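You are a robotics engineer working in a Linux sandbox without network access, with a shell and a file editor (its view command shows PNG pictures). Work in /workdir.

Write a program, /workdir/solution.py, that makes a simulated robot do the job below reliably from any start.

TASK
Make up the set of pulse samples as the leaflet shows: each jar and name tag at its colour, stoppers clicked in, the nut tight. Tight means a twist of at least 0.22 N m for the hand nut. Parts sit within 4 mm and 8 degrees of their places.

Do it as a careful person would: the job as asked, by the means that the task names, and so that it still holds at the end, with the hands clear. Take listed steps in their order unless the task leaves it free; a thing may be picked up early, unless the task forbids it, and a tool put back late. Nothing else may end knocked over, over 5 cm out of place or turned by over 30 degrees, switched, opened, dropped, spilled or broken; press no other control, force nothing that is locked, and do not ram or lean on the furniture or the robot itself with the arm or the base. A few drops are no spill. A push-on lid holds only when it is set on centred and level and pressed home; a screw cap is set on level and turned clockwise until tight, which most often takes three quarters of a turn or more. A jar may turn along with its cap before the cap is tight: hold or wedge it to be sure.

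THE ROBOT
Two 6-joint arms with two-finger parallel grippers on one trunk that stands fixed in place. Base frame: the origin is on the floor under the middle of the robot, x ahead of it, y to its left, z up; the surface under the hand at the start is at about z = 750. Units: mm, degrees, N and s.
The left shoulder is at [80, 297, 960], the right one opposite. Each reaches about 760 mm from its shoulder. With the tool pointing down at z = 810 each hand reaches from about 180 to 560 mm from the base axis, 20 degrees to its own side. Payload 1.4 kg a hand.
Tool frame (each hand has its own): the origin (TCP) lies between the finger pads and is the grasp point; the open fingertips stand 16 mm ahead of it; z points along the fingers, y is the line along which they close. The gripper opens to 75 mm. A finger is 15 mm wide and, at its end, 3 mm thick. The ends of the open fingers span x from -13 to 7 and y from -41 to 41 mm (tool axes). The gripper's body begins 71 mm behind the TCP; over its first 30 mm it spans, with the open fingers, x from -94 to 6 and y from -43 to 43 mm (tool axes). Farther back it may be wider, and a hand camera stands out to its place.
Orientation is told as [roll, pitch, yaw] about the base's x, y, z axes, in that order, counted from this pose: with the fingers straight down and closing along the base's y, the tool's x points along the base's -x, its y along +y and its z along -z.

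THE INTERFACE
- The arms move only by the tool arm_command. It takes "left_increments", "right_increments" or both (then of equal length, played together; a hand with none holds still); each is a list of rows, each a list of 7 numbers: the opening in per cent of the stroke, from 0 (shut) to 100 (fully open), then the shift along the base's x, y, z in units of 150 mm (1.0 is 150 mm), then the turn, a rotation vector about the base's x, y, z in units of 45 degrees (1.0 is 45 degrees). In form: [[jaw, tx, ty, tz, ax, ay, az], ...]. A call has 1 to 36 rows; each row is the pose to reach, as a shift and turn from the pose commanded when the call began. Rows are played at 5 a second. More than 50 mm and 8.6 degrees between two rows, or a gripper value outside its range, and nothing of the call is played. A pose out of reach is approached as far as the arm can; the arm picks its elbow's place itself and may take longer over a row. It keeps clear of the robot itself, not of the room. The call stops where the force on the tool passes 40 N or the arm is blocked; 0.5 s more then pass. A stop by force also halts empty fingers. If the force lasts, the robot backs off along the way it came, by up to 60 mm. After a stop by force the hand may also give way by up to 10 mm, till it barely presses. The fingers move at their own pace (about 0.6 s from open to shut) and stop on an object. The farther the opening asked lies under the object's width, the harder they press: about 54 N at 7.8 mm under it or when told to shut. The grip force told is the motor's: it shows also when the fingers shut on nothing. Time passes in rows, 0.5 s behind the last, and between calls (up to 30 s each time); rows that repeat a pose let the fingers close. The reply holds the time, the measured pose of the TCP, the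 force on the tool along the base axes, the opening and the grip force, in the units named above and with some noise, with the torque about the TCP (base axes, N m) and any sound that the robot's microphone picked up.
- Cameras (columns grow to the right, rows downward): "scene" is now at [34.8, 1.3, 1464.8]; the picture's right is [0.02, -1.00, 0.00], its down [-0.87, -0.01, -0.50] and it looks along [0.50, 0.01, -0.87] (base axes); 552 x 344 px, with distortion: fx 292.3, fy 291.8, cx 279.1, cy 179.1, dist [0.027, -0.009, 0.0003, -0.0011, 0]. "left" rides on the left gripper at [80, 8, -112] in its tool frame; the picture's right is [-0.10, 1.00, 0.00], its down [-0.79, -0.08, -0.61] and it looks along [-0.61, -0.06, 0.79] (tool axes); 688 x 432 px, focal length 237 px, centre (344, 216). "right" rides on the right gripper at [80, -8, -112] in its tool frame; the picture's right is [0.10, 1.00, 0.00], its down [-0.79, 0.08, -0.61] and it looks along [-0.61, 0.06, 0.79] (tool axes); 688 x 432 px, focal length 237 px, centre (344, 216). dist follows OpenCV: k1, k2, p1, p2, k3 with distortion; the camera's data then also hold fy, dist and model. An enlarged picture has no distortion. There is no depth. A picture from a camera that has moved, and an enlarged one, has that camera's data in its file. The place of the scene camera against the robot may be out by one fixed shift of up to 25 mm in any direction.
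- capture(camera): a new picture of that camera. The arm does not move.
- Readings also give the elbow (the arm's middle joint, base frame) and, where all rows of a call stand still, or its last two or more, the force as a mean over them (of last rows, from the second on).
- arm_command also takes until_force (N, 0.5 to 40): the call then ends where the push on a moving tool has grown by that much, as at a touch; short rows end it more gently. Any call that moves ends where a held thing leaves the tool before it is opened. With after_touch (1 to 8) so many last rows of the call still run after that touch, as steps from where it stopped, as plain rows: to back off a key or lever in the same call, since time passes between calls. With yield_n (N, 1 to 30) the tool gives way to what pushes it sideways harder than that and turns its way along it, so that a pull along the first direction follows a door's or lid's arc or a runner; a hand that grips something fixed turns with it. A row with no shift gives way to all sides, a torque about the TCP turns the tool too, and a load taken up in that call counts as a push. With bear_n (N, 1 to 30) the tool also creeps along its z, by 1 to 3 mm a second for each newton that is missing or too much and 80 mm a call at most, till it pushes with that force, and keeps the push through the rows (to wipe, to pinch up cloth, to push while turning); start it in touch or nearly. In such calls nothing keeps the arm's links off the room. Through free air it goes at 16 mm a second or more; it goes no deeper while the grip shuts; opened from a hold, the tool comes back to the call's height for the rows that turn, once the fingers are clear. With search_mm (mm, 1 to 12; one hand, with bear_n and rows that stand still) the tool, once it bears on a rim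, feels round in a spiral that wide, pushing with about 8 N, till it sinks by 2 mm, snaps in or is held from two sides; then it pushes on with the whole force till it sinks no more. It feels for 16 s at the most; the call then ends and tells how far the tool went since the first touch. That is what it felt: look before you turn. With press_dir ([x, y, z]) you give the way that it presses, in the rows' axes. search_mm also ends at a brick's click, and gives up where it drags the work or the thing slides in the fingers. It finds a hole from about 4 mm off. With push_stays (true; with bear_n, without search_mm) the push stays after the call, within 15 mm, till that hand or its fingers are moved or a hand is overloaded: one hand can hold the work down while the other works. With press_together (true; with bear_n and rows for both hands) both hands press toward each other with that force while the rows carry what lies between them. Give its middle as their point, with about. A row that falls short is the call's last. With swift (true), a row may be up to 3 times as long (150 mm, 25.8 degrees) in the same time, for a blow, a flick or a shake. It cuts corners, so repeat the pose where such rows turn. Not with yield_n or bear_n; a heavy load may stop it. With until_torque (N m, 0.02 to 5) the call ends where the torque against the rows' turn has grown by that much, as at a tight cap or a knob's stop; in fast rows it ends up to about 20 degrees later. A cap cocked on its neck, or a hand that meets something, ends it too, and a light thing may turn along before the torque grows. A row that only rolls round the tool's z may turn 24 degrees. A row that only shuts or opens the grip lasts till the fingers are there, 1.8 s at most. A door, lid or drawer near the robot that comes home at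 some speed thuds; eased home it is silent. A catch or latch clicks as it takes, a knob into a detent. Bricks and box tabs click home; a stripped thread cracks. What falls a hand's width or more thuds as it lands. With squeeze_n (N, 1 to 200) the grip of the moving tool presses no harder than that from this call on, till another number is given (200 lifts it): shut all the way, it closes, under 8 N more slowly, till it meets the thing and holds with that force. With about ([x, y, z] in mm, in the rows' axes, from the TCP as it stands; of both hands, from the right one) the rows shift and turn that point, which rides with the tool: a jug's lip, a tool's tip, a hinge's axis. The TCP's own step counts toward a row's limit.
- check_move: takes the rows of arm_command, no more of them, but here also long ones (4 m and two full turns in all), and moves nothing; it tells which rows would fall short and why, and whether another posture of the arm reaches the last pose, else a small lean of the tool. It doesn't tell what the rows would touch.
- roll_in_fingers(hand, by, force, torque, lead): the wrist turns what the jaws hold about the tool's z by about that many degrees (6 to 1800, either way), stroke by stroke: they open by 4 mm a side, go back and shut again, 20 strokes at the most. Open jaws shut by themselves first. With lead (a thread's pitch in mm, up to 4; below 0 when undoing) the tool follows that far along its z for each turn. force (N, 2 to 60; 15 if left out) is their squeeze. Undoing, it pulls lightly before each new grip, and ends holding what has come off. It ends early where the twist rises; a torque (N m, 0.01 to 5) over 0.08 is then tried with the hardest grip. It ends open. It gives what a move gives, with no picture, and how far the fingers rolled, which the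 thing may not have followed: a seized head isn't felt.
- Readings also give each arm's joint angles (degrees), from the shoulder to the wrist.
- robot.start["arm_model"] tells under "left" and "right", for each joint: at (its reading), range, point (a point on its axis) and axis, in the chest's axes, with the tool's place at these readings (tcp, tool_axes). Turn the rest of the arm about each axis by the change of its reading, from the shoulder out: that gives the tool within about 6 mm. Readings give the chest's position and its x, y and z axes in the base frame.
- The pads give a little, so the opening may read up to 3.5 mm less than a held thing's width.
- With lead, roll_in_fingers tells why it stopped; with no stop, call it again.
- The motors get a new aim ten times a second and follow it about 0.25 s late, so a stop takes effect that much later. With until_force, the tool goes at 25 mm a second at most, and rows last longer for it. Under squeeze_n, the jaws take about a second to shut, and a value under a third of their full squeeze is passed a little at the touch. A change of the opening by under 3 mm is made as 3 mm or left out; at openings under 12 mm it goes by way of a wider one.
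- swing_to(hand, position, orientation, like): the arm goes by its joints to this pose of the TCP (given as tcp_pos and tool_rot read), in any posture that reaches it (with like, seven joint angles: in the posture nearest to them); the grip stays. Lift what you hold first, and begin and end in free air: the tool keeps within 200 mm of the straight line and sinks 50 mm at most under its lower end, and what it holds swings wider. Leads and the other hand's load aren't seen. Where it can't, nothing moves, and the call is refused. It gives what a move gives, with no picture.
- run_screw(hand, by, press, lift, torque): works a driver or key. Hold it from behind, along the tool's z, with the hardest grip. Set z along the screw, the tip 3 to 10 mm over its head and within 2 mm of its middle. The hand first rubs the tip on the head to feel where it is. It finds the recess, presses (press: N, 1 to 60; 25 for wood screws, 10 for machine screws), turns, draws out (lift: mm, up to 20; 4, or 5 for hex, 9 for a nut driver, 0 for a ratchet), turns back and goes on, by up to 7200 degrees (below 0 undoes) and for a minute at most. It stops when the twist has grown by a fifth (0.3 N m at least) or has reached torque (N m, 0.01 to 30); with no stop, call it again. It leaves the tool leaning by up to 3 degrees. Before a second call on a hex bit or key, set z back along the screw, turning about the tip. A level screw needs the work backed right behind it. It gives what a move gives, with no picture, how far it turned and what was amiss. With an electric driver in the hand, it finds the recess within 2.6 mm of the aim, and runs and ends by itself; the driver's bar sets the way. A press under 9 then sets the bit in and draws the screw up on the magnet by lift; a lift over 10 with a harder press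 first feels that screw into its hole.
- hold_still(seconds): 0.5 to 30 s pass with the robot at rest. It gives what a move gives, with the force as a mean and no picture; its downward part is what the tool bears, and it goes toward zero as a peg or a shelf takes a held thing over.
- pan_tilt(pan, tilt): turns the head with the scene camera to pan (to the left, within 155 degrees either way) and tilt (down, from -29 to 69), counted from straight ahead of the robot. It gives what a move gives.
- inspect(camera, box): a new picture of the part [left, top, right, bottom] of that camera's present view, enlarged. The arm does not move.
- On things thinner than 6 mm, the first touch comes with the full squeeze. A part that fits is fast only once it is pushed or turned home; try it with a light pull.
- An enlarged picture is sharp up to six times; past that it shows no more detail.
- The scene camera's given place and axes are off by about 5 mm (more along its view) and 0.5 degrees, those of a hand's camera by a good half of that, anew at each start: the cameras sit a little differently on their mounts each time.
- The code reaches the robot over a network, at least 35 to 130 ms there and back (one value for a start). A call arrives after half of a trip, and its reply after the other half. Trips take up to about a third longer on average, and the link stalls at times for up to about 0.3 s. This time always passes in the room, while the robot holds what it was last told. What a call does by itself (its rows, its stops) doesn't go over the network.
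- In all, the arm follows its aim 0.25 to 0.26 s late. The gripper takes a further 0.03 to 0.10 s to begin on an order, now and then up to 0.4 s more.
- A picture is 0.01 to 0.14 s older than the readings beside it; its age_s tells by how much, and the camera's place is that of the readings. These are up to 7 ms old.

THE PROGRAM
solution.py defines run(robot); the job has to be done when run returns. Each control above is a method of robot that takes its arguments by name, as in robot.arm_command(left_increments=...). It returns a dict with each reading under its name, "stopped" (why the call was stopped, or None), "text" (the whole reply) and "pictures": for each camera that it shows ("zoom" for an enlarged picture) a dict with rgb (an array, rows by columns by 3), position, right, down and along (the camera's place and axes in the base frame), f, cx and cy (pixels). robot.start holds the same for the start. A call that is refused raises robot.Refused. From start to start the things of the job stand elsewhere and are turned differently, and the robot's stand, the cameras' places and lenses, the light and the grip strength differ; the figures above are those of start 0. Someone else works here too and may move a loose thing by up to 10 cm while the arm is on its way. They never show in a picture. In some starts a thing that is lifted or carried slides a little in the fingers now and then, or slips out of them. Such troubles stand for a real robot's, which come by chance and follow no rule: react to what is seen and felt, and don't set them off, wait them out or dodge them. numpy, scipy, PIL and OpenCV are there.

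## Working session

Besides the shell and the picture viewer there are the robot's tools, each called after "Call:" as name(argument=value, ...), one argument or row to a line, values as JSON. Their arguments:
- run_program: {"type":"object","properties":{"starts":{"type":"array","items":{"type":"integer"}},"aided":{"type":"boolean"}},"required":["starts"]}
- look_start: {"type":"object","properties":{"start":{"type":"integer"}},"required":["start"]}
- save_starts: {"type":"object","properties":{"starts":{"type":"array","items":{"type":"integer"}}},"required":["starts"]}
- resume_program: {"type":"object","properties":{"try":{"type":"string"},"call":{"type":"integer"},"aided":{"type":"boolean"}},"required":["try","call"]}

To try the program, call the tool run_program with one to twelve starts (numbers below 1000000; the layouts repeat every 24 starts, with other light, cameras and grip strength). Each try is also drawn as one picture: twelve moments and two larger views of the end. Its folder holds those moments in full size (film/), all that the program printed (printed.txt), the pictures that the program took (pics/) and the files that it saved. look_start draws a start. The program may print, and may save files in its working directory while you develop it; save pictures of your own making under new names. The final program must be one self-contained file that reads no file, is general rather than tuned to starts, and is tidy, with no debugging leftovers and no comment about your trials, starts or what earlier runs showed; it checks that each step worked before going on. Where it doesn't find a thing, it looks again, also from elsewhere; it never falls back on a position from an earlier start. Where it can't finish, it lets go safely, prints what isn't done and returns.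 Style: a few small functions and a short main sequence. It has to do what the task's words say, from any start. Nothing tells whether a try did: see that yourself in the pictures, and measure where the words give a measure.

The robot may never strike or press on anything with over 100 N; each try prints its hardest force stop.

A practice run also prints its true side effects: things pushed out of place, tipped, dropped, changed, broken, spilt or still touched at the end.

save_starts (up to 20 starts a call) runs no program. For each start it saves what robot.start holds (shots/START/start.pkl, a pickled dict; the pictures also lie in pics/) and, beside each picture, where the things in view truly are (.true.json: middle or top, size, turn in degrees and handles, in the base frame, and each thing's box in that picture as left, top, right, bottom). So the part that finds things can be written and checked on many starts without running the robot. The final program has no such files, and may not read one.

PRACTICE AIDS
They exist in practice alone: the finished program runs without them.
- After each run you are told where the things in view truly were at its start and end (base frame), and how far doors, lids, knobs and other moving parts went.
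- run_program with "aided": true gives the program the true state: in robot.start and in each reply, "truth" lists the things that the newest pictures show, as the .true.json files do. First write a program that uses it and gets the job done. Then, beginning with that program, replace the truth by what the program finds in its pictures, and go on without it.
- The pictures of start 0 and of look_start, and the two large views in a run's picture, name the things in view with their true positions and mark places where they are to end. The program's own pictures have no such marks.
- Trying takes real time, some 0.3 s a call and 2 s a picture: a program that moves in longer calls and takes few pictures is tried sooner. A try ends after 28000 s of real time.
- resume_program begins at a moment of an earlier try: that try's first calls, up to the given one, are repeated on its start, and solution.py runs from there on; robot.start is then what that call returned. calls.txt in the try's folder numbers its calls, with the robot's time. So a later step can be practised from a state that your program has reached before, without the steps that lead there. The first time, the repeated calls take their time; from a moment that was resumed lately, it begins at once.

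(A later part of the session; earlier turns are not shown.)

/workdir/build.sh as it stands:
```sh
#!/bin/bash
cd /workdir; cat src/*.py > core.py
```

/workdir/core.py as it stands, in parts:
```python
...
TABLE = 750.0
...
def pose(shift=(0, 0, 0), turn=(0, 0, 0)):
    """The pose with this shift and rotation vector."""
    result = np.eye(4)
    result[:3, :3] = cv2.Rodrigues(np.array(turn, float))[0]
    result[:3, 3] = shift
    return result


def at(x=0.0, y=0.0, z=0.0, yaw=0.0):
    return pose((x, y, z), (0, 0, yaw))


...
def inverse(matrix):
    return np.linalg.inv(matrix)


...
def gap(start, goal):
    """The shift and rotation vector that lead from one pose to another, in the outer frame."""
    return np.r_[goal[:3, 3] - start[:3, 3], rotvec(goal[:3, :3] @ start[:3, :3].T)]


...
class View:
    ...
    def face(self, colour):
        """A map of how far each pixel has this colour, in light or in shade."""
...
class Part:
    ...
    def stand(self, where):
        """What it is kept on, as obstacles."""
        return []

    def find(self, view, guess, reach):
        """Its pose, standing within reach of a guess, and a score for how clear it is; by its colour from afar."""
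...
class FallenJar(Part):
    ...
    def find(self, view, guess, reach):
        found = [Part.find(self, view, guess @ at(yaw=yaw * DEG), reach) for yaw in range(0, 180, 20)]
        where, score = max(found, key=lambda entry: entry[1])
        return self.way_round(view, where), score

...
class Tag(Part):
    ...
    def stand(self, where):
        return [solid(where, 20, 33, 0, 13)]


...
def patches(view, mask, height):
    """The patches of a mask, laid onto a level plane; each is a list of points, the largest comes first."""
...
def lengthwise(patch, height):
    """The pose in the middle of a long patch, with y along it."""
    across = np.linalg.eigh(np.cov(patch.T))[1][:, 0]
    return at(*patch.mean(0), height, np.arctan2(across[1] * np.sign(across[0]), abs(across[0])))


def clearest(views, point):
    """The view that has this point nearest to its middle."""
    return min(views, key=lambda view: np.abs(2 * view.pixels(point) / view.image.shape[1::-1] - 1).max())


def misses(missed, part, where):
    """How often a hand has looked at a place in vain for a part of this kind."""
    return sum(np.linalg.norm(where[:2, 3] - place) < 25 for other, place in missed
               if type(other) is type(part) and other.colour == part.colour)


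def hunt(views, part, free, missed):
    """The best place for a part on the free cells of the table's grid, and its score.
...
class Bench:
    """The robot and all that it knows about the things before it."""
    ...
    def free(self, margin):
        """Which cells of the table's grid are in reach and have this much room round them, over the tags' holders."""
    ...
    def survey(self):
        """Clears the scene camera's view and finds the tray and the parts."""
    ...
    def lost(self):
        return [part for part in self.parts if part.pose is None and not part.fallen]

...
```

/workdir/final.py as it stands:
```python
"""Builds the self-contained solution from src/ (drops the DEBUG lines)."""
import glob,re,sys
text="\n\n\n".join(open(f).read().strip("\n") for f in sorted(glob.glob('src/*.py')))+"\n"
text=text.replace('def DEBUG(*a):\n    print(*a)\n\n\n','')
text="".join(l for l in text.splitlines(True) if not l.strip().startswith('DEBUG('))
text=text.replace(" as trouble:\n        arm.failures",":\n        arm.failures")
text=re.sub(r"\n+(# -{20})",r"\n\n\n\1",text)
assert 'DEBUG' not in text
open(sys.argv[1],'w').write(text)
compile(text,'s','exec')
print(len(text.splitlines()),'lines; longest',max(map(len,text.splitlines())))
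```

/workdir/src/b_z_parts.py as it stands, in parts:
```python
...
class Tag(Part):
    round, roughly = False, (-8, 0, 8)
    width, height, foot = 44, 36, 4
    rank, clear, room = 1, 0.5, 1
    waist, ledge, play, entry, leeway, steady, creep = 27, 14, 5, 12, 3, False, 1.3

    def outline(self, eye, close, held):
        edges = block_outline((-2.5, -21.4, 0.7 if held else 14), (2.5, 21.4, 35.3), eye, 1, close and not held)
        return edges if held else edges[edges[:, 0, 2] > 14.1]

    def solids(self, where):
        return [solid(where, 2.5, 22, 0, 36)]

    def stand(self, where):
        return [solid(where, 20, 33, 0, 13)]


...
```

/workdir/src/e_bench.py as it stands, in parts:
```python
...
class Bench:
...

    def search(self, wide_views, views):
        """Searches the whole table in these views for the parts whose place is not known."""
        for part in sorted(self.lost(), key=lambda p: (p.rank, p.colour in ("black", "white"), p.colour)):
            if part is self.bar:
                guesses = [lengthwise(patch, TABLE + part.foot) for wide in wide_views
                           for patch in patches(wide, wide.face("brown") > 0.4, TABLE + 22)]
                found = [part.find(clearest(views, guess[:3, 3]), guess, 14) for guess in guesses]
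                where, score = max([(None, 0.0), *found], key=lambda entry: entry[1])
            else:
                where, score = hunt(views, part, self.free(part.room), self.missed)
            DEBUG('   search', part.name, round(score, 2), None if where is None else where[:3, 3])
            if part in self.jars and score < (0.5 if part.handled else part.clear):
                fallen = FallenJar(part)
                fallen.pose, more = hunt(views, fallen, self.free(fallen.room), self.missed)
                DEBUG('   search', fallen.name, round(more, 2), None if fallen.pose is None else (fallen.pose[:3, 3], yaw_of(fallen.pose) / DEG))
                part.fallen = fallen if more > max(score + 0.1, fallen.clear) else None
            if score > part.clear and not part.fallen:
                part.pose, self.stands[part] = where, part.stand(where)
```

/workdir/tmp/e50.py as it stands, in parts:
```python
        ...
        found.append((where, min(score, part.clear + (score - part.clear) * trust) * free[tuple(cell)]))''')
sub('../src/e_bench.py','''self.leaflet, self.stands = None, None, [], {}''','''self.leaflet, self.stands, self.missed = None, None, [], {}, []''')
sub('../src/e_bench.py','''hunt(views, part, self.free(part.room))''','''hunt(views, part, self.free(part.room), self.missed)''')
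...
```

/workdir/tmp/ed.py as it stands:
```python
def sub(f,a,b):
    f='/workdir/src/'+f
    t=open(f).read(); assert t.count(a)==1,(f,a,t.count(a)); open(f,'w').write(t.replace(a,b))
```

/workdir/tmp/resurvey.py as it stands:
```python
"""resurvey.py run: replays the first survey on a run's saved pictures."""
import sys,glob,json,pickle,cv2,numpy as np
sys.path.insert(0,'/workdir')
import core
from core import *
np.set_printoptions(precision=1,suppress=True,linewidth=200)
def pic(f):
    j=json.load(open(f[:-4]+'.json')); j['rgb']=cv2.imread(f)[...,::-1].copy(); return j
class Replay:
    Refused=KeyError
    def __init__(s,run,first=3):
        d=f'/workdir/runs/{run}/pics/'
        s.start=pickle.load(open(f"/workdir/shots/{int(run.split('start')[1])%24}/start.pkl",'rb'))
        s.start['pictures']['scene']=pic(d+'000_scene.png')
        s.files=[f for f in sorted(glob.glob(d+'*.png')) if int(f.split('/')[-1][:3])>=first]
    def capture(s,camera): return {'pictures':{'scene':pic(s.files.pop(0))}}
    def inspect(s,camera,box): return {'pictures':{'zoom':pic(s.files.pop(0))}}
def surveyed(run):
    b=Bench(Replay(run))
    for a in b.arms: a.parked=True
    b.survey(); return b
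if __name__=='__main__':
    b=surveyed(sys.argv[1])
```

View /workdir/tmp/a.png

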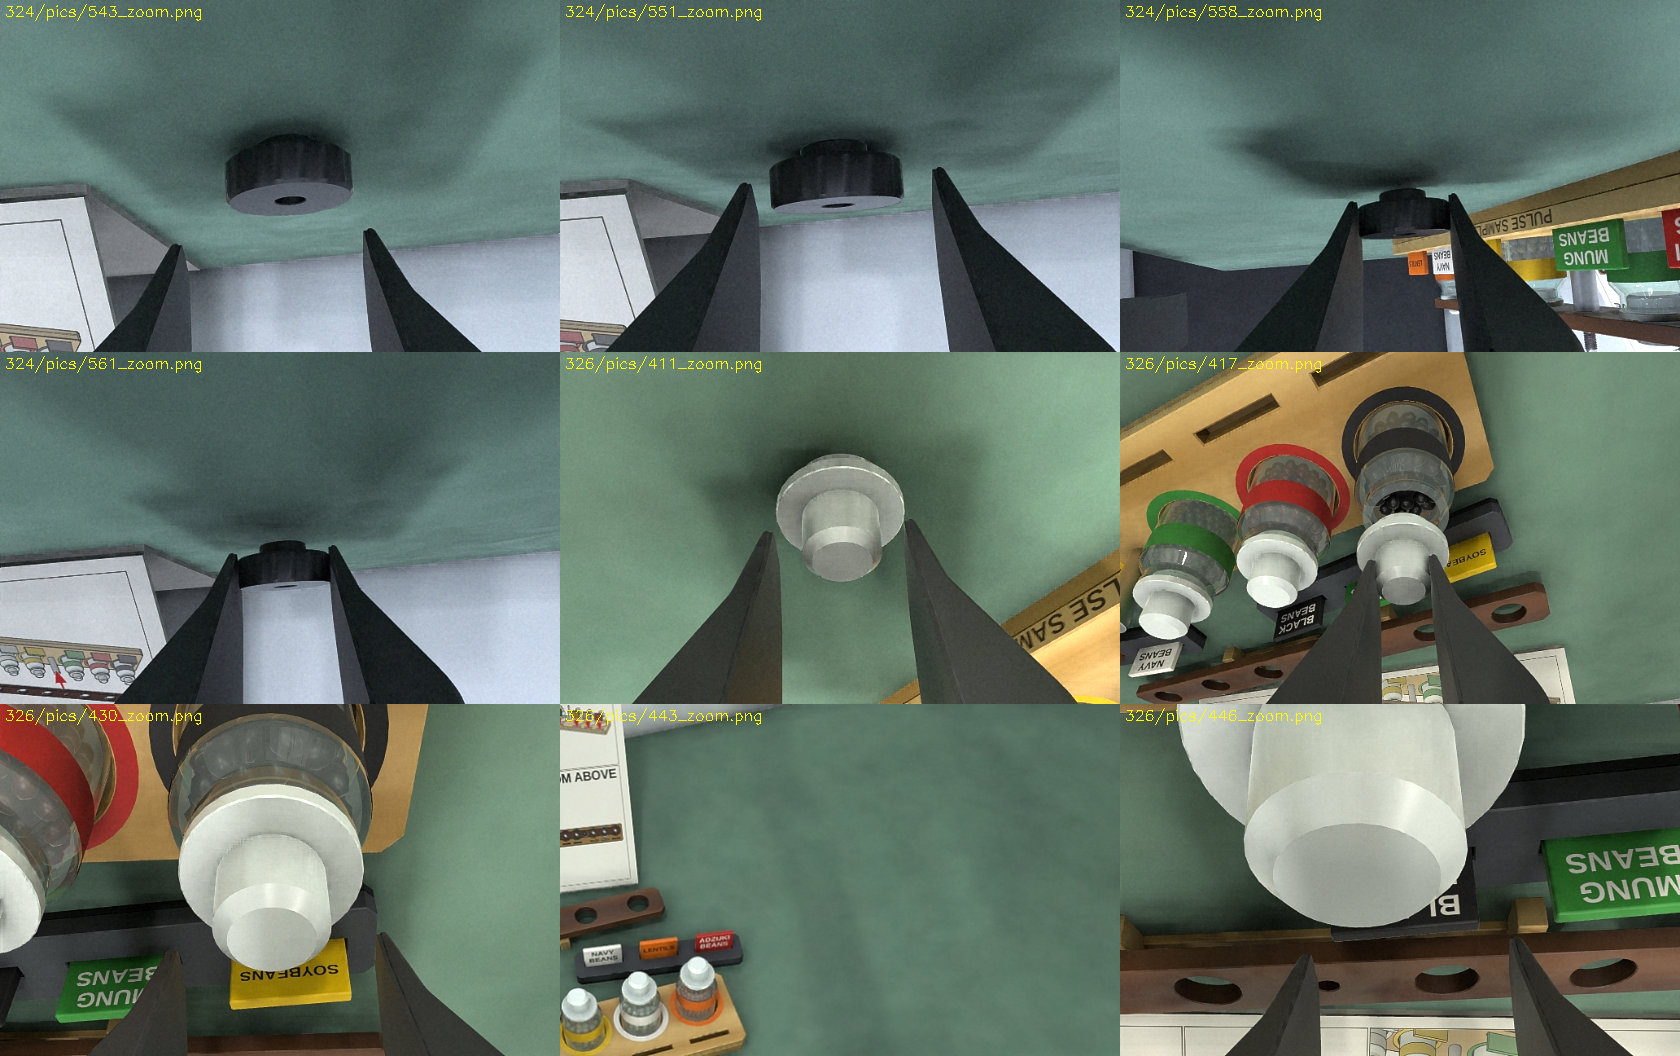

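```bash
cd /workdir/tmp && cat > r326.py <<'E'
from resurvey import *
def DEBUG(*a):
    if 'tag' in a[1]: print(*a)
core.DEBUG=DEBUG
b=Bench(Replay('059_start326'))
for a in b.arms: a.parked=True
for first in (3,65,104):
    b.head.robot=Replay('059_start326',first); print(first)
    if first==104: b.jars[1].done=True
    b.survey()
E
python3 r326.py; python3 - <<'E'
import cv2,numpy as np
d='/workdir/runs/059_start326/pics/'
ims=[cv2.resize(cv2.imread(d+f'{n}_zoom.png'),(828,516)) for n in (111,72)]
cv2.imwrite('/workdir/tmp/a.png',np.hstack(ims))
E
```

```text
3
   search green name tag 0.94 [546.  116.4 754. ]
   search orange name tag 0.99 [ 543.  -166.3  754. ]
   search red name tag 0.99 [ 534.2 -231.8  754. ]
   search yellow name tag 0.97 [540.6 182.  754. ]
   search black name tag 0.62 [ 263.1 -733.   754. ]
   search white name tag 0.76 [ 551.8 -101.1  754. ]
65
   search green name tag 0.94 [546.  116.4 754. ]
   search orange name tag 0.98 [ 543.  -166.3  754. ]
   search red name tag 0.99 [ 534.2 -231.9  754. ]
   search yellow name tag 0.97 [540.5 182.  754. ]
   search black name tag 0.57 [500.5 180.1 754. ]
   search white name tag 0.77 [ 551.8 -101.1  754. ]
104
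   search green name tag 0.94 [546.  116.4 754. ]
   search orange name tag 0.99 [ 543.  -166.3  754. ]
   search red name tag 0.99 [ 534.2 -231.8  754. ]
   search yellow name tag 0.97 [540.6 182.  754. ]
   search black name tag 0.56 [500.5 180.8 754. ]
   search white name tag 0.77 [ 551.8 -101.1  754. ][ WARN:0@0.016] global loadsave.cpp:275 findDecoder imread_('/workdir/runs/059_start326/pics/72_zoom.png'): can't open/read file: check file path/integrity
Traceback (most recent call last):
  File "<stdin>", line 3, in <module>
cv2.error: OpenCV(4.12.0) /io/opencv/modules/imgproc/src/resize.cpp:4208: error: (-215:Assertion failed) !ssize.empty() in function 'resize'
```

View /workdir/tmp/a.png

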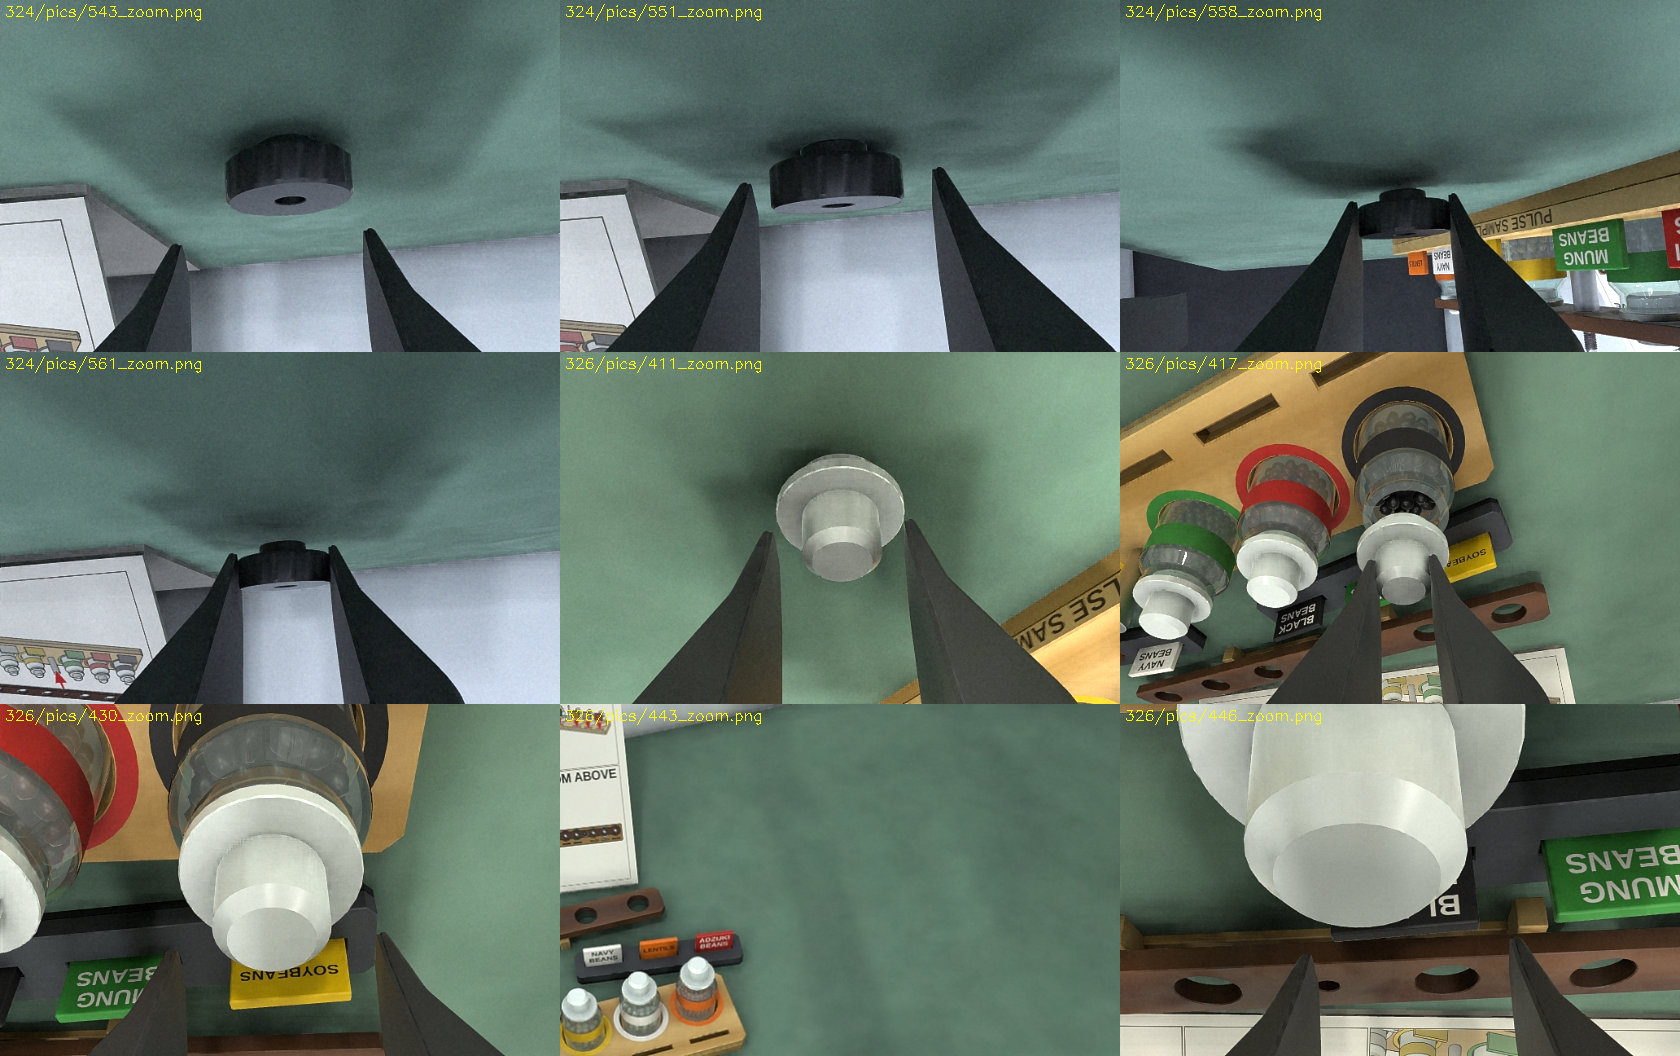

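```bash
cd /workdir/tmp && cat > tagstats.py <<'E'
from resurvey import *
import time
core.DEBUG=lambda *a: None
runs=sorted(glob.glob('/workdir/runs/05[26789]_start*'))
part=int(sys.argv[1])
for d in runs[part::2]:
    run=d.split('/')[-1]
    b=Bench(Replay(run))
    for a in b.arms: a.parked=True
    keep={}
    def search(wide,views,b=b): keep['v']=views; Bench.search(b,wide,views)
    b.search=search
    try: b.survey()
    except Exception as e: print(run,e); continue
    k,r,g,y,w,o=b.tags
    true=g.pose@at(y=-66*np.sign((inverse(g.pose)@y.pose)[1,3]))
    _,s=k.find(clearest(keep['v'],true[:3,3]),true,4)
    err=np.linalg.norm(gap(true,k.pose)[:3]) if k.pose is not None else -1
    k.pose=true; b.stands[k]=k.stand(true)
    where,s2=hunt(keep['v'],k,b.free(1),[])
    empty=[k.find(clearest(keep['v'],e[:3,3]),e,4)[1] for t in b.tags for e in (t.pose@at(y=66),t.pose@at(y=-66)) if min(np.linalg.norm(gap(e,u.pose)[:3]) for u in b.tags)>20]
    print(run[-3:],f'{s:.2f} {s2:.2f} e{max(empty):.2f}','' if err<6 else f'ERR {err:.0f}', [p.name for p in b.lost()] or '',flush=True,end='| ')
E
(python3 tagstats.py 0 > a.txt & python3 tagstats.py 1 > b.txt; wait); cat a.txt b.txt
```

```text
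265 0.81 0.50 e0.12  | 268 0.77 0.47 e0.13  | 270 0.79 0.48 e0.00  | 273 0.75 0.46 e0.18  | 275 0.80 0.49 e0.15  | 277 0.73 0.51 e0.11  | 280 0.67 0.50 e0.03  | 282 0.78 0.59 e0.11  | 284 0.82 0.50 e0.14  | 286 0.85 0.49 e0.16  | 288 0.81 0.48 e0.28  | 290 0.78 0.54 e0.15  | 292 0.82 0.46 e0.10  | 294 0.83 0.47 e0.00  | 296 0.75 0.51 e0.10  | 298 0.77 0.46 e0.37  | 300 0.65 0.49 e0.19  | 302 0.72 0.50 e0.10  | 304 0.72 0.53 e0.00  | 306 0.84 0.52 e0.12  | 308 0.80 0.53 e0.16  | 310 0.81 0.50 e0.11  | 312 0.80 0.54 e0.24  | 314 0.80 0.53 e0.13  | 316 0.77 0.47 e0.13  | 318 0.78 0.48 e0.00  | 320 0.77 0.47 e0.07  | 322 0.81 0.52 e0.26  | 324 0.67 0.49 e0.22  | 326 0.53 0.62 e0.08 ERR 835 | 266 0.75 0.45 e0.15  | 269 0.75 0.47 e0.17  | 271 0.78 0.49 e0.36  | 274 0.80 0.50 e0.34  | 276 0.63 0.46 e0.17  | 279 0.83 0.60 e0.08  | 281 0.77 0.55 e0.01  | 283 0.71 0.49 e0.07  | 285 0.65 0.52 e0.20  | 287 0.62 0.59 e0.18  | 289 0.72 0.51 e0.13  | 291 0.83 0.52 e0.17  | 293 0.69 0.51 e0.17  ['red jar']| 295 0.75 0.45 e0.34  | 297 0.74 0.52 e0.16  | 299 0.78 0.59 e0.05  | 301 0.63 0.49 e0.10  | 303 0.85 0.61 e0.22  | 305 0.78 0.55 e0.02  | 307 0.76 0.48 e0.04  | 309 0.67 0.50 e0.13  | 311 0.74 0.51 e0.11  | 313 0.79 0.61 e0.13  | 315 0.76 0.53 e0.18  | 317 0.75 0.50 e0.27  | 319 0.69 0.47 e0.36  | 321 0.75 0.54 e0.15  | 323 0.84 0.53 e0.06  | 325 0.51 0.62 e0.08 ERR 11 | 327 0.75 0.75 e0.11  | 
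```

```bash
cd /workdir/tmp && python3 - <<'E'
from ed import sub
sub('e_bench.py','''            if part is self.bar:
                guesses = [lengthwise(patch, TABLE + part.foot) for wide in wide_views
                           for patch in patches(wide, wide.face("brown") > 0.4, TABLE + 22)]
                found = [part.find(clearest(views, guess[:3, 3]), guess, 14) for guess in guesses]
                where, score = max([(None, 0.0), *found], key=lambda entry: entry[1])
            else:
''','''            found = [part.find(clearest(views, hint[:3, 3]), hint, 14 if part is self.bar else 4)
                     for hint in self.hints(wide_views, part)]
            where, score = max([(None, 0.0), *found], key=lambda entry: entry[1])
            if score < part.clear and part is not self.bar:
''')
sub('e_bench.py','''    def search(self, wide_views, views):''','''    def hints(self, wide_views, part):
        """Likely poses of a part: for the bar the brown patches, for a tag the holders' slots next to other tags."""
        if part is self.bar:
            return [lengthwise(patch, TABLE + part.foot) for wide in wide_views
                    for patch in patches(wide, wide.face("brown") > 0.4, TABLE + 22)]
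        slots = [tag.pose @ at(y=y) for tag in self.tags for y in (-66, 66) if tag.pose is not None and not tag.handled]
        return [slot for slot in slots if part in self.tags and not misses(self.missed, part, slot)]

    def search(self, wide_views, views):''')
sub('b_z_parts.py','rank, clear, room = 1, 0.5, 1','rank, clear, room = 1, 0.45, 1')
E
cd .. && ./build.sh && cd tmp && python3 r326.py | head -7; cat > tagstats2.py <<'E'
from resurvey import *
core.DEBUG=lambda *a: None
runs=sorted(glob.glob('/workdir/runs/05[26789]_start*'))
for d in runs[int(sys.argv[1])::2]:
    run=d.split('/')[-1]; b=surveyed(run); k,r,g,y,w,o=b.tags
    e=[np.abs(np.abs((inverse(m.pose)@t.pose)[:2,3])-(0,66)).max() for m,ts in ((g,(k,y)),(o,(r,w))) for t in ts]
    print(run[-3:],f'{max(e):.1f}',*[p.name for p in b.lost()],end=' | ',flush=True)
E
(python3 tagstats2.py 0 > a.txt & python3 tagstats2.py 1 > b.txt; wait); cat a.txt b.txt; cd ..; for s in 321 322; do ls runs/059_start$s/pics | grep scene.png | tr '\n' ' '; echo; done
```

```text
3
   search green name tag 0.94 [546.  116.4 754. ]
   search orange name tag 0.99 [ 543.  -166.3  754. ]
   search red name tag 0.99 [ 534.2 -231.8  754. ]
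   search yellow name tag 0.97 [540.6 182.  754. ]
   search black name tag 0.53 [551.9  50.9 754. ]
   search white name tag 0.76 [ 551.8 -101.1  754. ]
265 3.1 | 268 0.8 | 270 0.4 | 273 0.8 | 275 3.7 | 277 0.5 | 280 0.6 | 282 0.6 | 284 0.4 | 286 0.5 | 288 0.7 | 290 0.7 | 292 0.9 | 294 0.9 | 296 0.7 | 298 1.3 | 300 0.6 | 302 1.1 | 304 1.6 | 306 2.2 | 308 0.6 | 310 0.6 | 312 0.7 | 314 1.0 | 316 0.9 | 318 0.7 | 320 0.4 | 322 1.6 | 324 0.5 | 326 0.3 | 266 0.3 | 269 0.7 | 271 0.8 | 274 0.6 | 276 0.6 | 279 0.6 | 281 0.3 | 283 0.7 | 285 0.3 | 287 0.5 | 289 0.4 | 291 0.5 | 293 0.5 red jar | 295 0.9 | 297 0.6 | 299 1.2 | 301 0.5 | 303 2.8 | 305 7.1 | 307 0.6 | 309 0.8 | 311 0.7 | 313 3.4 | 315 1.1 | 317 0.7 | 319 0.8 | 321 0.8 | 323 2.4 | 325 6.8 | 327 1.6 | 000_scene.png 003_scene.png 005_scene.png 065_scene.png 067_scene.png 170_scene.png 172_scene.png 
000_scene.png 003_scene.png 005_scene.png 065_scene.png 067_scene.png 210_scene.png 212_scene.png 
```

```bash
cd /workdir; ls; cmp solution.py tmp/final_059.py && echo same; ./build.sh; python3 final.py tmp/cand_060.py; diff tmp/final_059.py tmp/cand_060.py; wc -l tmp/cand_060.py
```

```text
__pycache__
build.sh
core.py
dev.py
final.py
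kin.py
mont.py
pics
runs
shots
solution.py
src
start0
summ.py
tiles.py
tmp
vis.py
same
1703 lines; longest 120
642c642
<     rank, clear, room = 1, 0.5, 1
---
>     rank, clear, room = 1, 0.45, 1
1210a1211,1218
>     def hints(self, wide_views, part):
>         """Likely poses of a part: for the bar the brown patches, for a tag the holders' slots next to other tags."""
>         if part is self.bar:
>             return [lengthwise(patch, TABLE + part.foot) for wide in wide_views
>                     for patch in patches(wide, wide.face("brown") > 0.4, TABLE + 22)]
>         slots = [tag.pose @ at(y=y) for tag in self.tags for y in (-66, 66) if tag.pose is not None and not tag.handled]
>         return [slot for slot in slots if part in self.tags and not misses(self.missed, part, slot)]
> 
1214,1219c1222,1225
<             if part is self.bar:
<                 guesses = [lengthwise(patch, TABLE + part.foot) for wide in wide_views
<                            for patch in patches(wide, wide.face("brown") > 0.4, TABLE + 22)]
<                 found = [part.find(clearest(views, guess[:3, 3]), guess, 14) for guess in guesses]
<                 where, score = max([(None, 0.0), *found], key=lambda entry: entry[1])
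<             else:
---
>             found = [part.find(clearest(views, hint[:3, 3]), hint, 14 if part is self.bar else 4)
>                      for hint in self.hints(wide_views, part)]
>             where, score = max([(None, 0.0), *found], key=lambda entry: entry[1])
>             if score < part.clear and part is not self.bar:
1703 tmp/cand_060.py
```

```bash
cd /workdir; sed -n 1,420p tmp/cand_060.py
```

```text
"""Makes up the pulse sample set: jars, stoppers, name tags, keeper bar and hand nut.

Lengths are in mm and poses are 4x4 matrices. The pose of a part is that of the middle of its foot.
Each arm is calibrated by looking at the tray, and every grasp and fit is steered by its hand camera.
"""
from contextlib import suppress

import cv2
import numpy as np
from scipy.optimize import least_squares

TABLE = 750.0
TRAY_TOP = 769.5
COLOURS = ("black", "red", "green", "yellow", "white", "orange")
POCKET_Y = dict(zip(COLOURS, (182.0, 116.0, 50.0, -50.0, -116.0, -182.0)))
SLOT_X, SLOT_FLOOR, POCKET_FLOOR, BAR_TOP = -46.0, -12.0, -12.0, 64.0
RGB = dict(black=(52, 53, 55), red=(150, 50, 46), green=(62, 128, 62), yellow=(185, 152, 32),
           white=(195, 195, 190), orange=(190, 95, 35), wood=(165, 130, 72), flank=(100, 80, 38),
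           mat=(85, 103, 91), slot=(55, 38, 15), brown=(92, 66, 56), finger=(35, 35, 35))
PAD = 10.0  # the spot of the pads that is laid on a part lies this far ahead of the TCP
REACH = 750.0  # no hand gets at a part that stands farther from its shoulder
RELAY_COST = 10.0  # what setting a part down on its way costs in a plan
TIGHT, PITCH = 0.22, 1.25  # N m; mm a turn
DOWN = np.diag([-1.0, 1.0, -1.0, 1.0])
DEG = np.pi / 180


class Trouble(Exception):
    """A step that did not work."""


class Rethink(Exception):
    """A part has been seen to lie otherwise than was planned for."""


# ---------------------------------------------------------------- geometry

def pose(shift=(0, 0, 0), turn=(0, 0, 0)):
    """The pose with this shift and rotation vector."""
    result = np.eye(4)
    result[:3, :3] = cv2.Rodrigues(np.array(turn, float))[0]
    result[:3, 3] = shift
    return result


def at(x=0.0, y=0.0, z=0.0, yaw=0.0):
    return pose((x, y, z), (0, 0, yaw))


def rotvec(matrix):
    r = matrix[:3, :3]
    axis = np.array([r[2, 1] - r[1, 2], r[0, 2] - r[2, 0], r[1, 0] - r[0, 1]]) / 2
    sine = np.linalg.norm(axis)
    return axis * np.arctan2(sine, (np.trace(r) - 1) / 2) / max(sine, 1e-12)


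def yaw_of(matrix):
    return np.arctan2(matrix[1, 0], matrix[0, 0])


def inverse(matrix):
    return np.linalg.inv(matrix)


def apply(matrix, points):
    return np.asarray(points, float) @ matrix[:3, :3].T + matrix[:3, 3]


def gap(start, goal):
    """The shift and rotation vector that lead from one pose to another, in the outer frame."""
    return np.r_[goal[:3, 3] - start[:3, 3], rotvec(goal[:3, :3] @ start[:3, :3].T)]


def moved(start, step):
    result = pose(start[:3, 3] + step[:3], step[3:])
    result[:3, :3] = result[:3, :3] @ start[:3, :3]
    return result


def raised(matrix, height):
    return at(z=height) @ matrix


def withdrawn(tool, height):
    """A tool pose raised within the plane of its fingers, so that they keep clear of what lies between them."""
    way = np.array([0, 0, 1]) - tool[2, 1] * tool[:3, 1]
    return pose(way * height / way[2]) @ tool


def frame(axes, origin):
    """The pose whose axes come nearest to these three rounded ones."""
    u, _, v = np.linalg.svd(np.transpose(axes))
    result = pose(origin)
    result[:3, :3] = u @ v
    return result


def to_angles(matrix):
    r = matrix @ DOWN
    return np.degrees([np.arctan2(r[2, 1], r[2, 2]), -np.arcsin(r[2, 0]), yaw_of(r)])


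def pointing(position, heading, tilt):
    """A tool pose whose fingers point down, tilted forward along the heading."""
    return at(*position, heading) @ pose(turn=(0, -tilt, 0)) @ DOWN


def solid(where, half_x, half_y, radius, top):
    """An obstacle: an upright block with round corners that reaches up to top over a pose."""
    return [*where[:2, 3], yaw_of(where), half_x, half_y, radius, where[2, 3] + top]


def distances(solids, points):
    """The distance of each point (rows) from each obstacle (columns); below zero inside it."""
    x, y, yaw, half_x, half_y, radius, top = np.transpose(solids)
    dx, dy = points[:, :1] - x, points[:, 1:2] - y
    beside = np.hypot(np.maximum(np.abs(dx * np.cos(yaw) + dy * np.sin(yaw)) - half_x, 0),
                      np.maximum(np.abs(dy * np.cos(yaw) - dx * np.sin(yaw)) - half_y, 0)) - radius
    return np.maximum(beside, points[:, 2:] - top)


# ---------------------------------------------------------------- pictures

def shade(name):
    return np.log(np.array(RGB[name]) + 12.0)


def tint(colours):
    return colours @ (np.eye(3) - 1 / 3).astype(colours.dtype)


def log_colour(picture):
    return cv2.GaussianBlur(np.log(picture["rgb"].astype(np.float32) + 12), (0, 0), 0.7)


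def balance_of(picture):
    """What has to be added to a picture's log colour to give the mat its proper colour."""
    offsets = shade("mat") - log_colour(picture)[::4, ::4].reshape(-1, 3)
    greenish = offsets[np.abs(offsets @ [1, -1, 0] - 0.06) < 0.13]
    return np.median(greenish, 0) if len(greenish) > 100 else np.zeros(3)


def camera_pose(picture):
    return frame([picture["right"], picture["down"], picture["along"]], picture["position"])


def project(lens, points):
    """Pixels of points given in the camera's frame."""
    x, y = np.moveaxis(points[..., :2] / np.maximum(points[..., 2:], 1.0), -1, 0)
    if "dist" in lens:
        k1, k2, p1, p2, k3 = lens["dist"]
        r = np.minimum(x * x + y * y, 2.5)
        g = 1 + k1 * r + k2 * r ** 2 + k3 * r ** 3
        x, y = x * g + 2 * p1 * x * y + p2 * (r + 2 * x * x), y * g + p1 * (r + 2 * y * y) + 2 * p2 * x * y
    return np.stack([x * lens["f"] + lens["cx"], y * lens.get("fy", lens["f"]) + lens["cy"]], -1) - 0.5


def enlarge(robot, camera, middle, zoom):
    """An enlarged picture around a point given in the camera's frame."""
    lens = robot.start["pictures"][camera]
    size = np.array(lens["rgb"].shape[1::-1])
    half = size / zoom / 2
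    centre = np.clip(project(lens, middle), half, size - half)
    box = [int(round(v)) for v in np.r_[centre - half, centre + half]]
    return robot.inspect(camera=camera, box=box)["pictures"]["zoom"]


def finger_back(z):
    """How far the wedge of a finger reaches along the tool's x."""
    return np.interp(z, [-48, -35, -14, 16], [-94, -68, -38, -7])


def finger_thickness(z):
    return np.interp(z, [-48, -12, 16], [22, 7, 2.5])


class View:
    """A picture in log colour with its camera's pose; for a hand camera also the tool's pose and opening."""

    def __init__(self, picture, camera, balance=0.0, tool=None, opening=0.0):
        self.lens, self.camera, self.tool, self.opening = picture, camera, tool, opening
        self.image = (log_colour(picture) + balance).astype(np.float32)
        self.eye, self.inward, self.faces, self.screens = camera[:3, 3], inverse(camera), {}, []

    def face(self, colour):
        """A map of how far each pixel has this colour, in light or in shade."""
        if colour not in self.faces:
            seen, wanted = tint(self.image), tint(shade(colour)).astype(np.float32)
            light = self.image.mean(-1) - shade("mat").mean()
            if colour == "black":
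                member = np.exp(-((seen - wanted) ** 2).sum(-1) / 0.03) * np.clip((-0.2 - light) / 0.25, 0, 1)
            elif colour == "white":
                member = np.interp(np.linalg.norm(seen - wanted, axis=-1), [0.05, 0.12], [1, 0])
                member = np.maximum(member * np.clip((0.4 + light) / 0.25, 0, 1), member ** 0.3 * (light > 0.4))
            else:
                along = seen @ wanted / (wanted @ wanted)
                across = ((seen - along[..., None] * wanted) ** 2).sum(-1) / (wanted @ wanted + 0.1)
                member = np.exp(-across / 0.06) * np.interp(along, [0.5, 0.7, 1.8, 2.2], [0, 1, 1, 0])
            self.faces[colour] = member.astype(np.float32)
        return self.faces[colour]

    def pixels(self, points):
        return project(self.lens, apply(self.inward, points))

    def ray(self, where):
        """The way from a pose to the camera, in that pose's axes."""
        eye = apply(inverse(where), self.eye)
        return eye / np.linalg.norm(eye)

    def scale(self, point):
        """Pixels to the millimetre at a point."""
        return self.lens["f"] / max(apply(self.inward, point)[2], 30.0)

    def sample(self, pixels, image=None):
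        image = self.image if image is None else image
        grid = pixels.astype(np.float32)
        return cv2.remap(image, grid[..., 0], grid[..., 1], cv2.INTER_LINEAR, borderMode=cv2.BORDER_REPLICATE)

    def mind(self, solids, point):
        """Notes the round obstacles that may hide what lies about a point."""
        near = distances(solids, np.linspace(self.eye, point, 12)).min(0) < 35
        self.screens = solids[near & (solids[:, 4] == 0)]

    def shows(self, points):
        """Which points are inside the picture and behind neither an obstacle nor the gripper."""
        pixels = self.pixels(points)
        seen = (pixels > 3).all(-1) & (pixels < np.array(self.image.shape[1::-1]) - 4).all(-1)
        seen &= apply(self.inward, points)[..., 2] > 20
        if len(self.screens):
            spots = np.linspace(self.eye, points, 32)[2:-1].reshape(-1, 3)
            seen &= distances(self.screens, spots).reshape(29, len(points), -1).min((0, 2)) > 1.5
        if self.tool is not None:
            eye, ends = apply(inverse(self.tool), self.eye), apply(inverse(self.tool), points)
            for level in (-90, -75, -62, -50, -40, -30, -22, -15, -8, -2, 4, 9, 13, 17):
                share = (level - eye[2]) / np.maximum(ends[..., 2] - eye[2], 1e-3)
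                x, y, _ = np.moveaxis(eye + share[..., None] * (ends - eye), -1, 0)
                side = np.abs(y) - self.opening / 2
                solid = (side > 1.5) & (side < finger_thickness(level) + 3) if level > -60 else side < 25
                seen &= ~(solid & (share < 1) & (x < 8) & (x > finger_back(level) - 2))
        return seen


# ---------------------------------------------------------------- outlines and their fit

def arc(centre, radius, count, first=0.0, last=360.0, outward=1):
    """Edge points, each with its tangent and the way out of the face that it bounds."""
    angle = np.radians(first + (last - first) * (np.arange(count) + 0.5) / count)
    ray = np.c_[np.cos(angle), np.sin(angle), 0 * angle]
    return np.stack([np.array(centre) + radius * ray, np.cross([0, 0, 1], ray), outward * ray], 1)


def line(first, last, outward, count):
    first, along = np.array(first, float), np.subtract(last, first)
    return np.array([(first + along * (k + 0.5) / count, along / np.linalg.norm(along), outward)
                     for k in range(count)])


def between(edges, inside, outside):
    """Edges with the change of colour that is to be met across them."""
    change = np.broadcast_to(shade(outside) - shade(inside), (len(edges), 1, 3))
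    return np.concatenate([edges, change], 1)


def flanks(radius, low, high, eye):
    """The two upright edges of a cylinder as an eye sees it."""
    toward, spread = np.arctan2(eye[1], eye[0]), np.arccos(min(radius / np.hypot(*eye[:2]), 1))
    rays = [np.array([np.cos(angle), np.sin(angle), 0]) for angle in (toward - spread, toward + spread)]
    return np.concatenate([line(radius * ray + [0, 0, low], radius * ray + [0, 0, high], ray, int(high - low) // 2 + 1)
                           for ray in rays])


def turned_outline(profile, eye, creases):
    """The silhouette, or all edges in sight, of a turned body with this profile of (radius, height) pairs."""
    corners = np.array([(0, 0), *profile, (0, profile[-1][1])], float)
    steps = np.diff(corners, axis=0)
    normals = steps[:, ::-1] * [1, -1] / np.linalg.norm(steps, axis=1)[:, None]
    parts = [flanks(r, low + 0.5, high - 0.5, eye) for (r, low), (s, high) in zip(profile, profile[1:]) if r == s]
    for (radius, height), (outward, upward) in zip(profile, normals[:-1] + normals[1:]):
        parts.append(arc((0, 0, height), radius, int(3 * radius), outward=outward))
        parts[-1][:, 2, 2] = upward
    edges = np.concatenate(parts)
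    beside = edges[:, 0] + 0.25 * edges[:, 2]
    rays = (beside - eye) / np.linalg.norm(beside - eye, axis=1)[:, None]
    spots = beside + np.arange(-35, 0.1 if creases else 35, 0.5)[:, None, None] * rays
    inside = np.hypot(spots[..., 0], spots[..., 1]) < np.interp(spots[..., 2], *corners[1:-1].T[::-1], 0, 0)
    return edges[~inside.any(0)]


def block_outline(low, high, eye, corner, creases):
    """The silhouette, or all edges in sight, of a block between two corners; the edges' ends are left out."""
    bounds, parts = np.array([low, high], float), []
    facing = [eye < bounds[0], eye > bounds[1]]
    for axis, (a, b) in enumerate(((1, 2), (0, 2), (0, 1))):
        length = high[axis] - low[axis] - 2 * corner
        for i, j in np.ndindex(2, 2):
            if 0 < int(facing[i][a]) + int(facing[j][b]) < 2 + creases and length > 0:
                ends, outward = bounds + [[corner], [-corner]], np.zeros(3)
                ends[:, a], ends[:, b], outward[[a, b]] = bounds[i, a], bounds[j, b], (2 * i - 1, 2 * j - 1)
                parts.append(line(*ends, outward, int(2.5 * length ** 0.6)))
    return np.concatenate(parts)


def tray_outline():
    parts = [between(line((34.4, -212, 0), (34.4, 212, 0), (1, 0, 0), 50), "wood", "mat"),
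             between(line((-60.9, -212, -0.9), (-60.9, 212, -0.9), (-1, 0, 0), 60), "wood", "flank")]
    for colour, y in POCKET_Y.items():
        parts += [between(arc((0, y, 0), 30.85, 48), colour, "wood"),
                  between(arc((0, y, 0.1), 25.15, 24), "wood", colour)]
        for s in (1, -1):
            x, end = SLOT_X + 3.2 * s, y + 22.85 * s
            parts += [between(line((x, y - 20, -0.7), (x, y + 20, -0.7), (s, 0, 0), 10), "slot", "wood"),
                      between(line((-48, end, -0.7), (-44, end, -0.7), (0, s, 0), 3), "slot", "wood")]
    parts += [between(line((-52, 221.8 * s, -0.5), (26, 221.8 * s, -0.5), (0, s, 0), 16), "wood", "mat")
              for s in (1, -1)]
    return np.concatenate(parts)


def finger_outline():
    """The outline of the fully opened fingers, in the tool's frame."""
    parts = []
    for s in (1, -1):
        parts += [line((5.5, 40.9 * s, 14), (5.5, 45.1 * s, -9.5), (0, s, 0), 14),
                  line((5.5, 46.1 * s, -13.1), (5.3, 57.2 * s, -39.3), (0, s, 0), 14),
                  line((5.5, 39.3 * s, 15.9), (5.5, 40.2 * s, 15.9), (0, 0, 1), 4),
                  line((-8.7, 38.1 * s, 14.6), (-37, 39.6 * s, -13.4), (0, -s, 0), 14)]
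    return between(np.concatenate(parts), "finger", "mat")


TRAY = tray_outline()


def drawn(view, outline, where):
    """Pixels, outward normals in the picture and visibility of an outline at a pose."""
    points = apply(where, outline[:, 0])
    pixels = view.pixels(points)
    along, out = (view.pixels(points + 0.1 * outline[:, k] @ where[:3, :3].T) - pixels for k in (1, 2))
    normals = np.c_[along[:, 1], -along[:, 0]]
    normals *= np.sign((normals * out).sum(1, keepdims=True)) / (np.linalg.norm(normals, axis=1)[:, None] + 1e-12)
    return pixels, normals, view.shows(points)


def likeness(change, wanted):
    """How much of the wanted change of colour a change holds, less what it holds besides."""
    size = np.linalg.norm(wanted, axis=-1)
    along = (change * wanted).sum(-1) / size
    return (along - np.sqrt(np.maximum((change ** 2).sum(-1) - along ** 2, 0))) / size


def contrast(change):
    return np.sqrt((change ** 2).sum(-1) + 5 * (tint(change) ** 2).sum(-1))


def stepping_out(change, inner, outer):
    """How well a change of colour fits the edge of a face, given how far either side has the face's colour."""
    return np.tanh(contrast(change) / 0.45) * inner * (1 - 0.5 * outer)


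def find_edges(view, pixels, normals, wanted, reach, face=None):
    """Where the edge lies along each normal, and whether it is a clear one.

    An edge is a step out of a face, given a map of its colour; else the wanted change of colour; else any step.
    """
    steps = np.arange(-2 * int(reach + 3), 2 * int(reach + 3) + 1) / 2
    spots = pixels[:, None] + steps[:, None] * normals[:, None]
    profile = view.sample(spots)
    change = profile[:, 6:] - profile[:, :-6]
    if face is not None:
        member = view.sample(spots, face)
        score = stepping_out(change, member[:, :-6], member[:, 6:])
    elif wanted.size:
        score = np.minimum(likeness(change, wanted), 1.2)
    else:
        score = contrast(change)
        score = np.tanh(score / 0.16 - 0.3) * (score == cv2.dilate(score, np.ones((1, 7))))
    best = np.argmax(score * (1 - 0.3 * (steps[3:-3] / reach) ** 2), 1)
    rows = np.arange(len(best))
    slope = (np.diff(np.exp(profile), axis=1) * change[rows, best][:, None]).sum(2)
    middles = steps[:-1] + 0.25
    weight = np.maximum(slope, 0) ** 2 * (np.abs(middles - steps[best + 3][:, None]) < 2.1)
    return (weight * middles).sum(1) / (weight.sum(1) + 1e-9), score[rows, best] > 0.2


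def fit(view, outline, guess, spread, reaches=(8, 5, 3, 2), face=None, start=None):
    """The pose at which an outline lies on the picture's edges, and the share and number of points that do.

    spread tells how far each of the guess's six freedoms may be off (mm, degrees), in the thing's own axes.
    """
    stiffness = (0.5 / (np.array(spread, float) * [1, 1, 1, DEG, DEG, DEG])) ** 2
    where, good, seen = guess if start is None else start, np.zeros(0), np.zeros(0)
    for reach in reaches:
        pixels, normals, seen = drawn(view, outline, where)
        if seen.sum() < 10:
            return guess, 0.0, 0
        offset, clear = find_edges(view, pixels[seen], normals[seen], outline[seen, 3:], reach, face)
        targets = (pixels[seen] + offset[:, None] * normals[seen])[clear]
        normals, points = normals[seen][clear], outline[seen, 0][clear]
        for _ in range(4):
            now = view.pixels(apply(where, points))
            error = ((targets - now) * normals).sum(1)
            pull = np.transpose([((view.pixels(apply(where, points + 0.1 * axis)) - now) * normals).sum(1) * 10
                                 for axis in np.eye(3)])
            rows = np.c_[pull, np.cross(points, pull)]
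            weight = 1 / (1 + (error / (0.25 * reach)) ** 2) ** 2
            drift = inverse(guess) @ where
            step = np.linalg.solve(rows.T @ (rows * weight[:, None]) + np.diag(stiffness),
                                   rows.T @ (error * weight) - stiffness * np.r_[drift[:3, 3], rotvec(drift)])
            where = where @ pose(step[:3], step[3:])
        good = np.abs(error) < 0.45 * reach
    return where, good.sum() / max(seen.sum(), 36), int(good.sum())


def scores(view, outline, poses, face=None):
    """How well an outline lies on the picture's edges at each of these poses."""
    middle = poses[len(poses) // 2]
    _, normals, seen = drawn(view, outline, middle)
    if seen.sum() < 10:
        return np.zeros(len(poses))
    keep = np.flatnonzero(seen)[::seen.sum() // (240 if outline.shape[1] > 3 else 80) + 1]
    pixels = view.pixels(outline[keep, 0] @ poses[:, :3, :3].transpose(0, 2, 1) + poses[:, None, :3, 3])
    offset = normals[keep] * max(1.7, 1.3 * view.scale(middle[:3, 3]))
```

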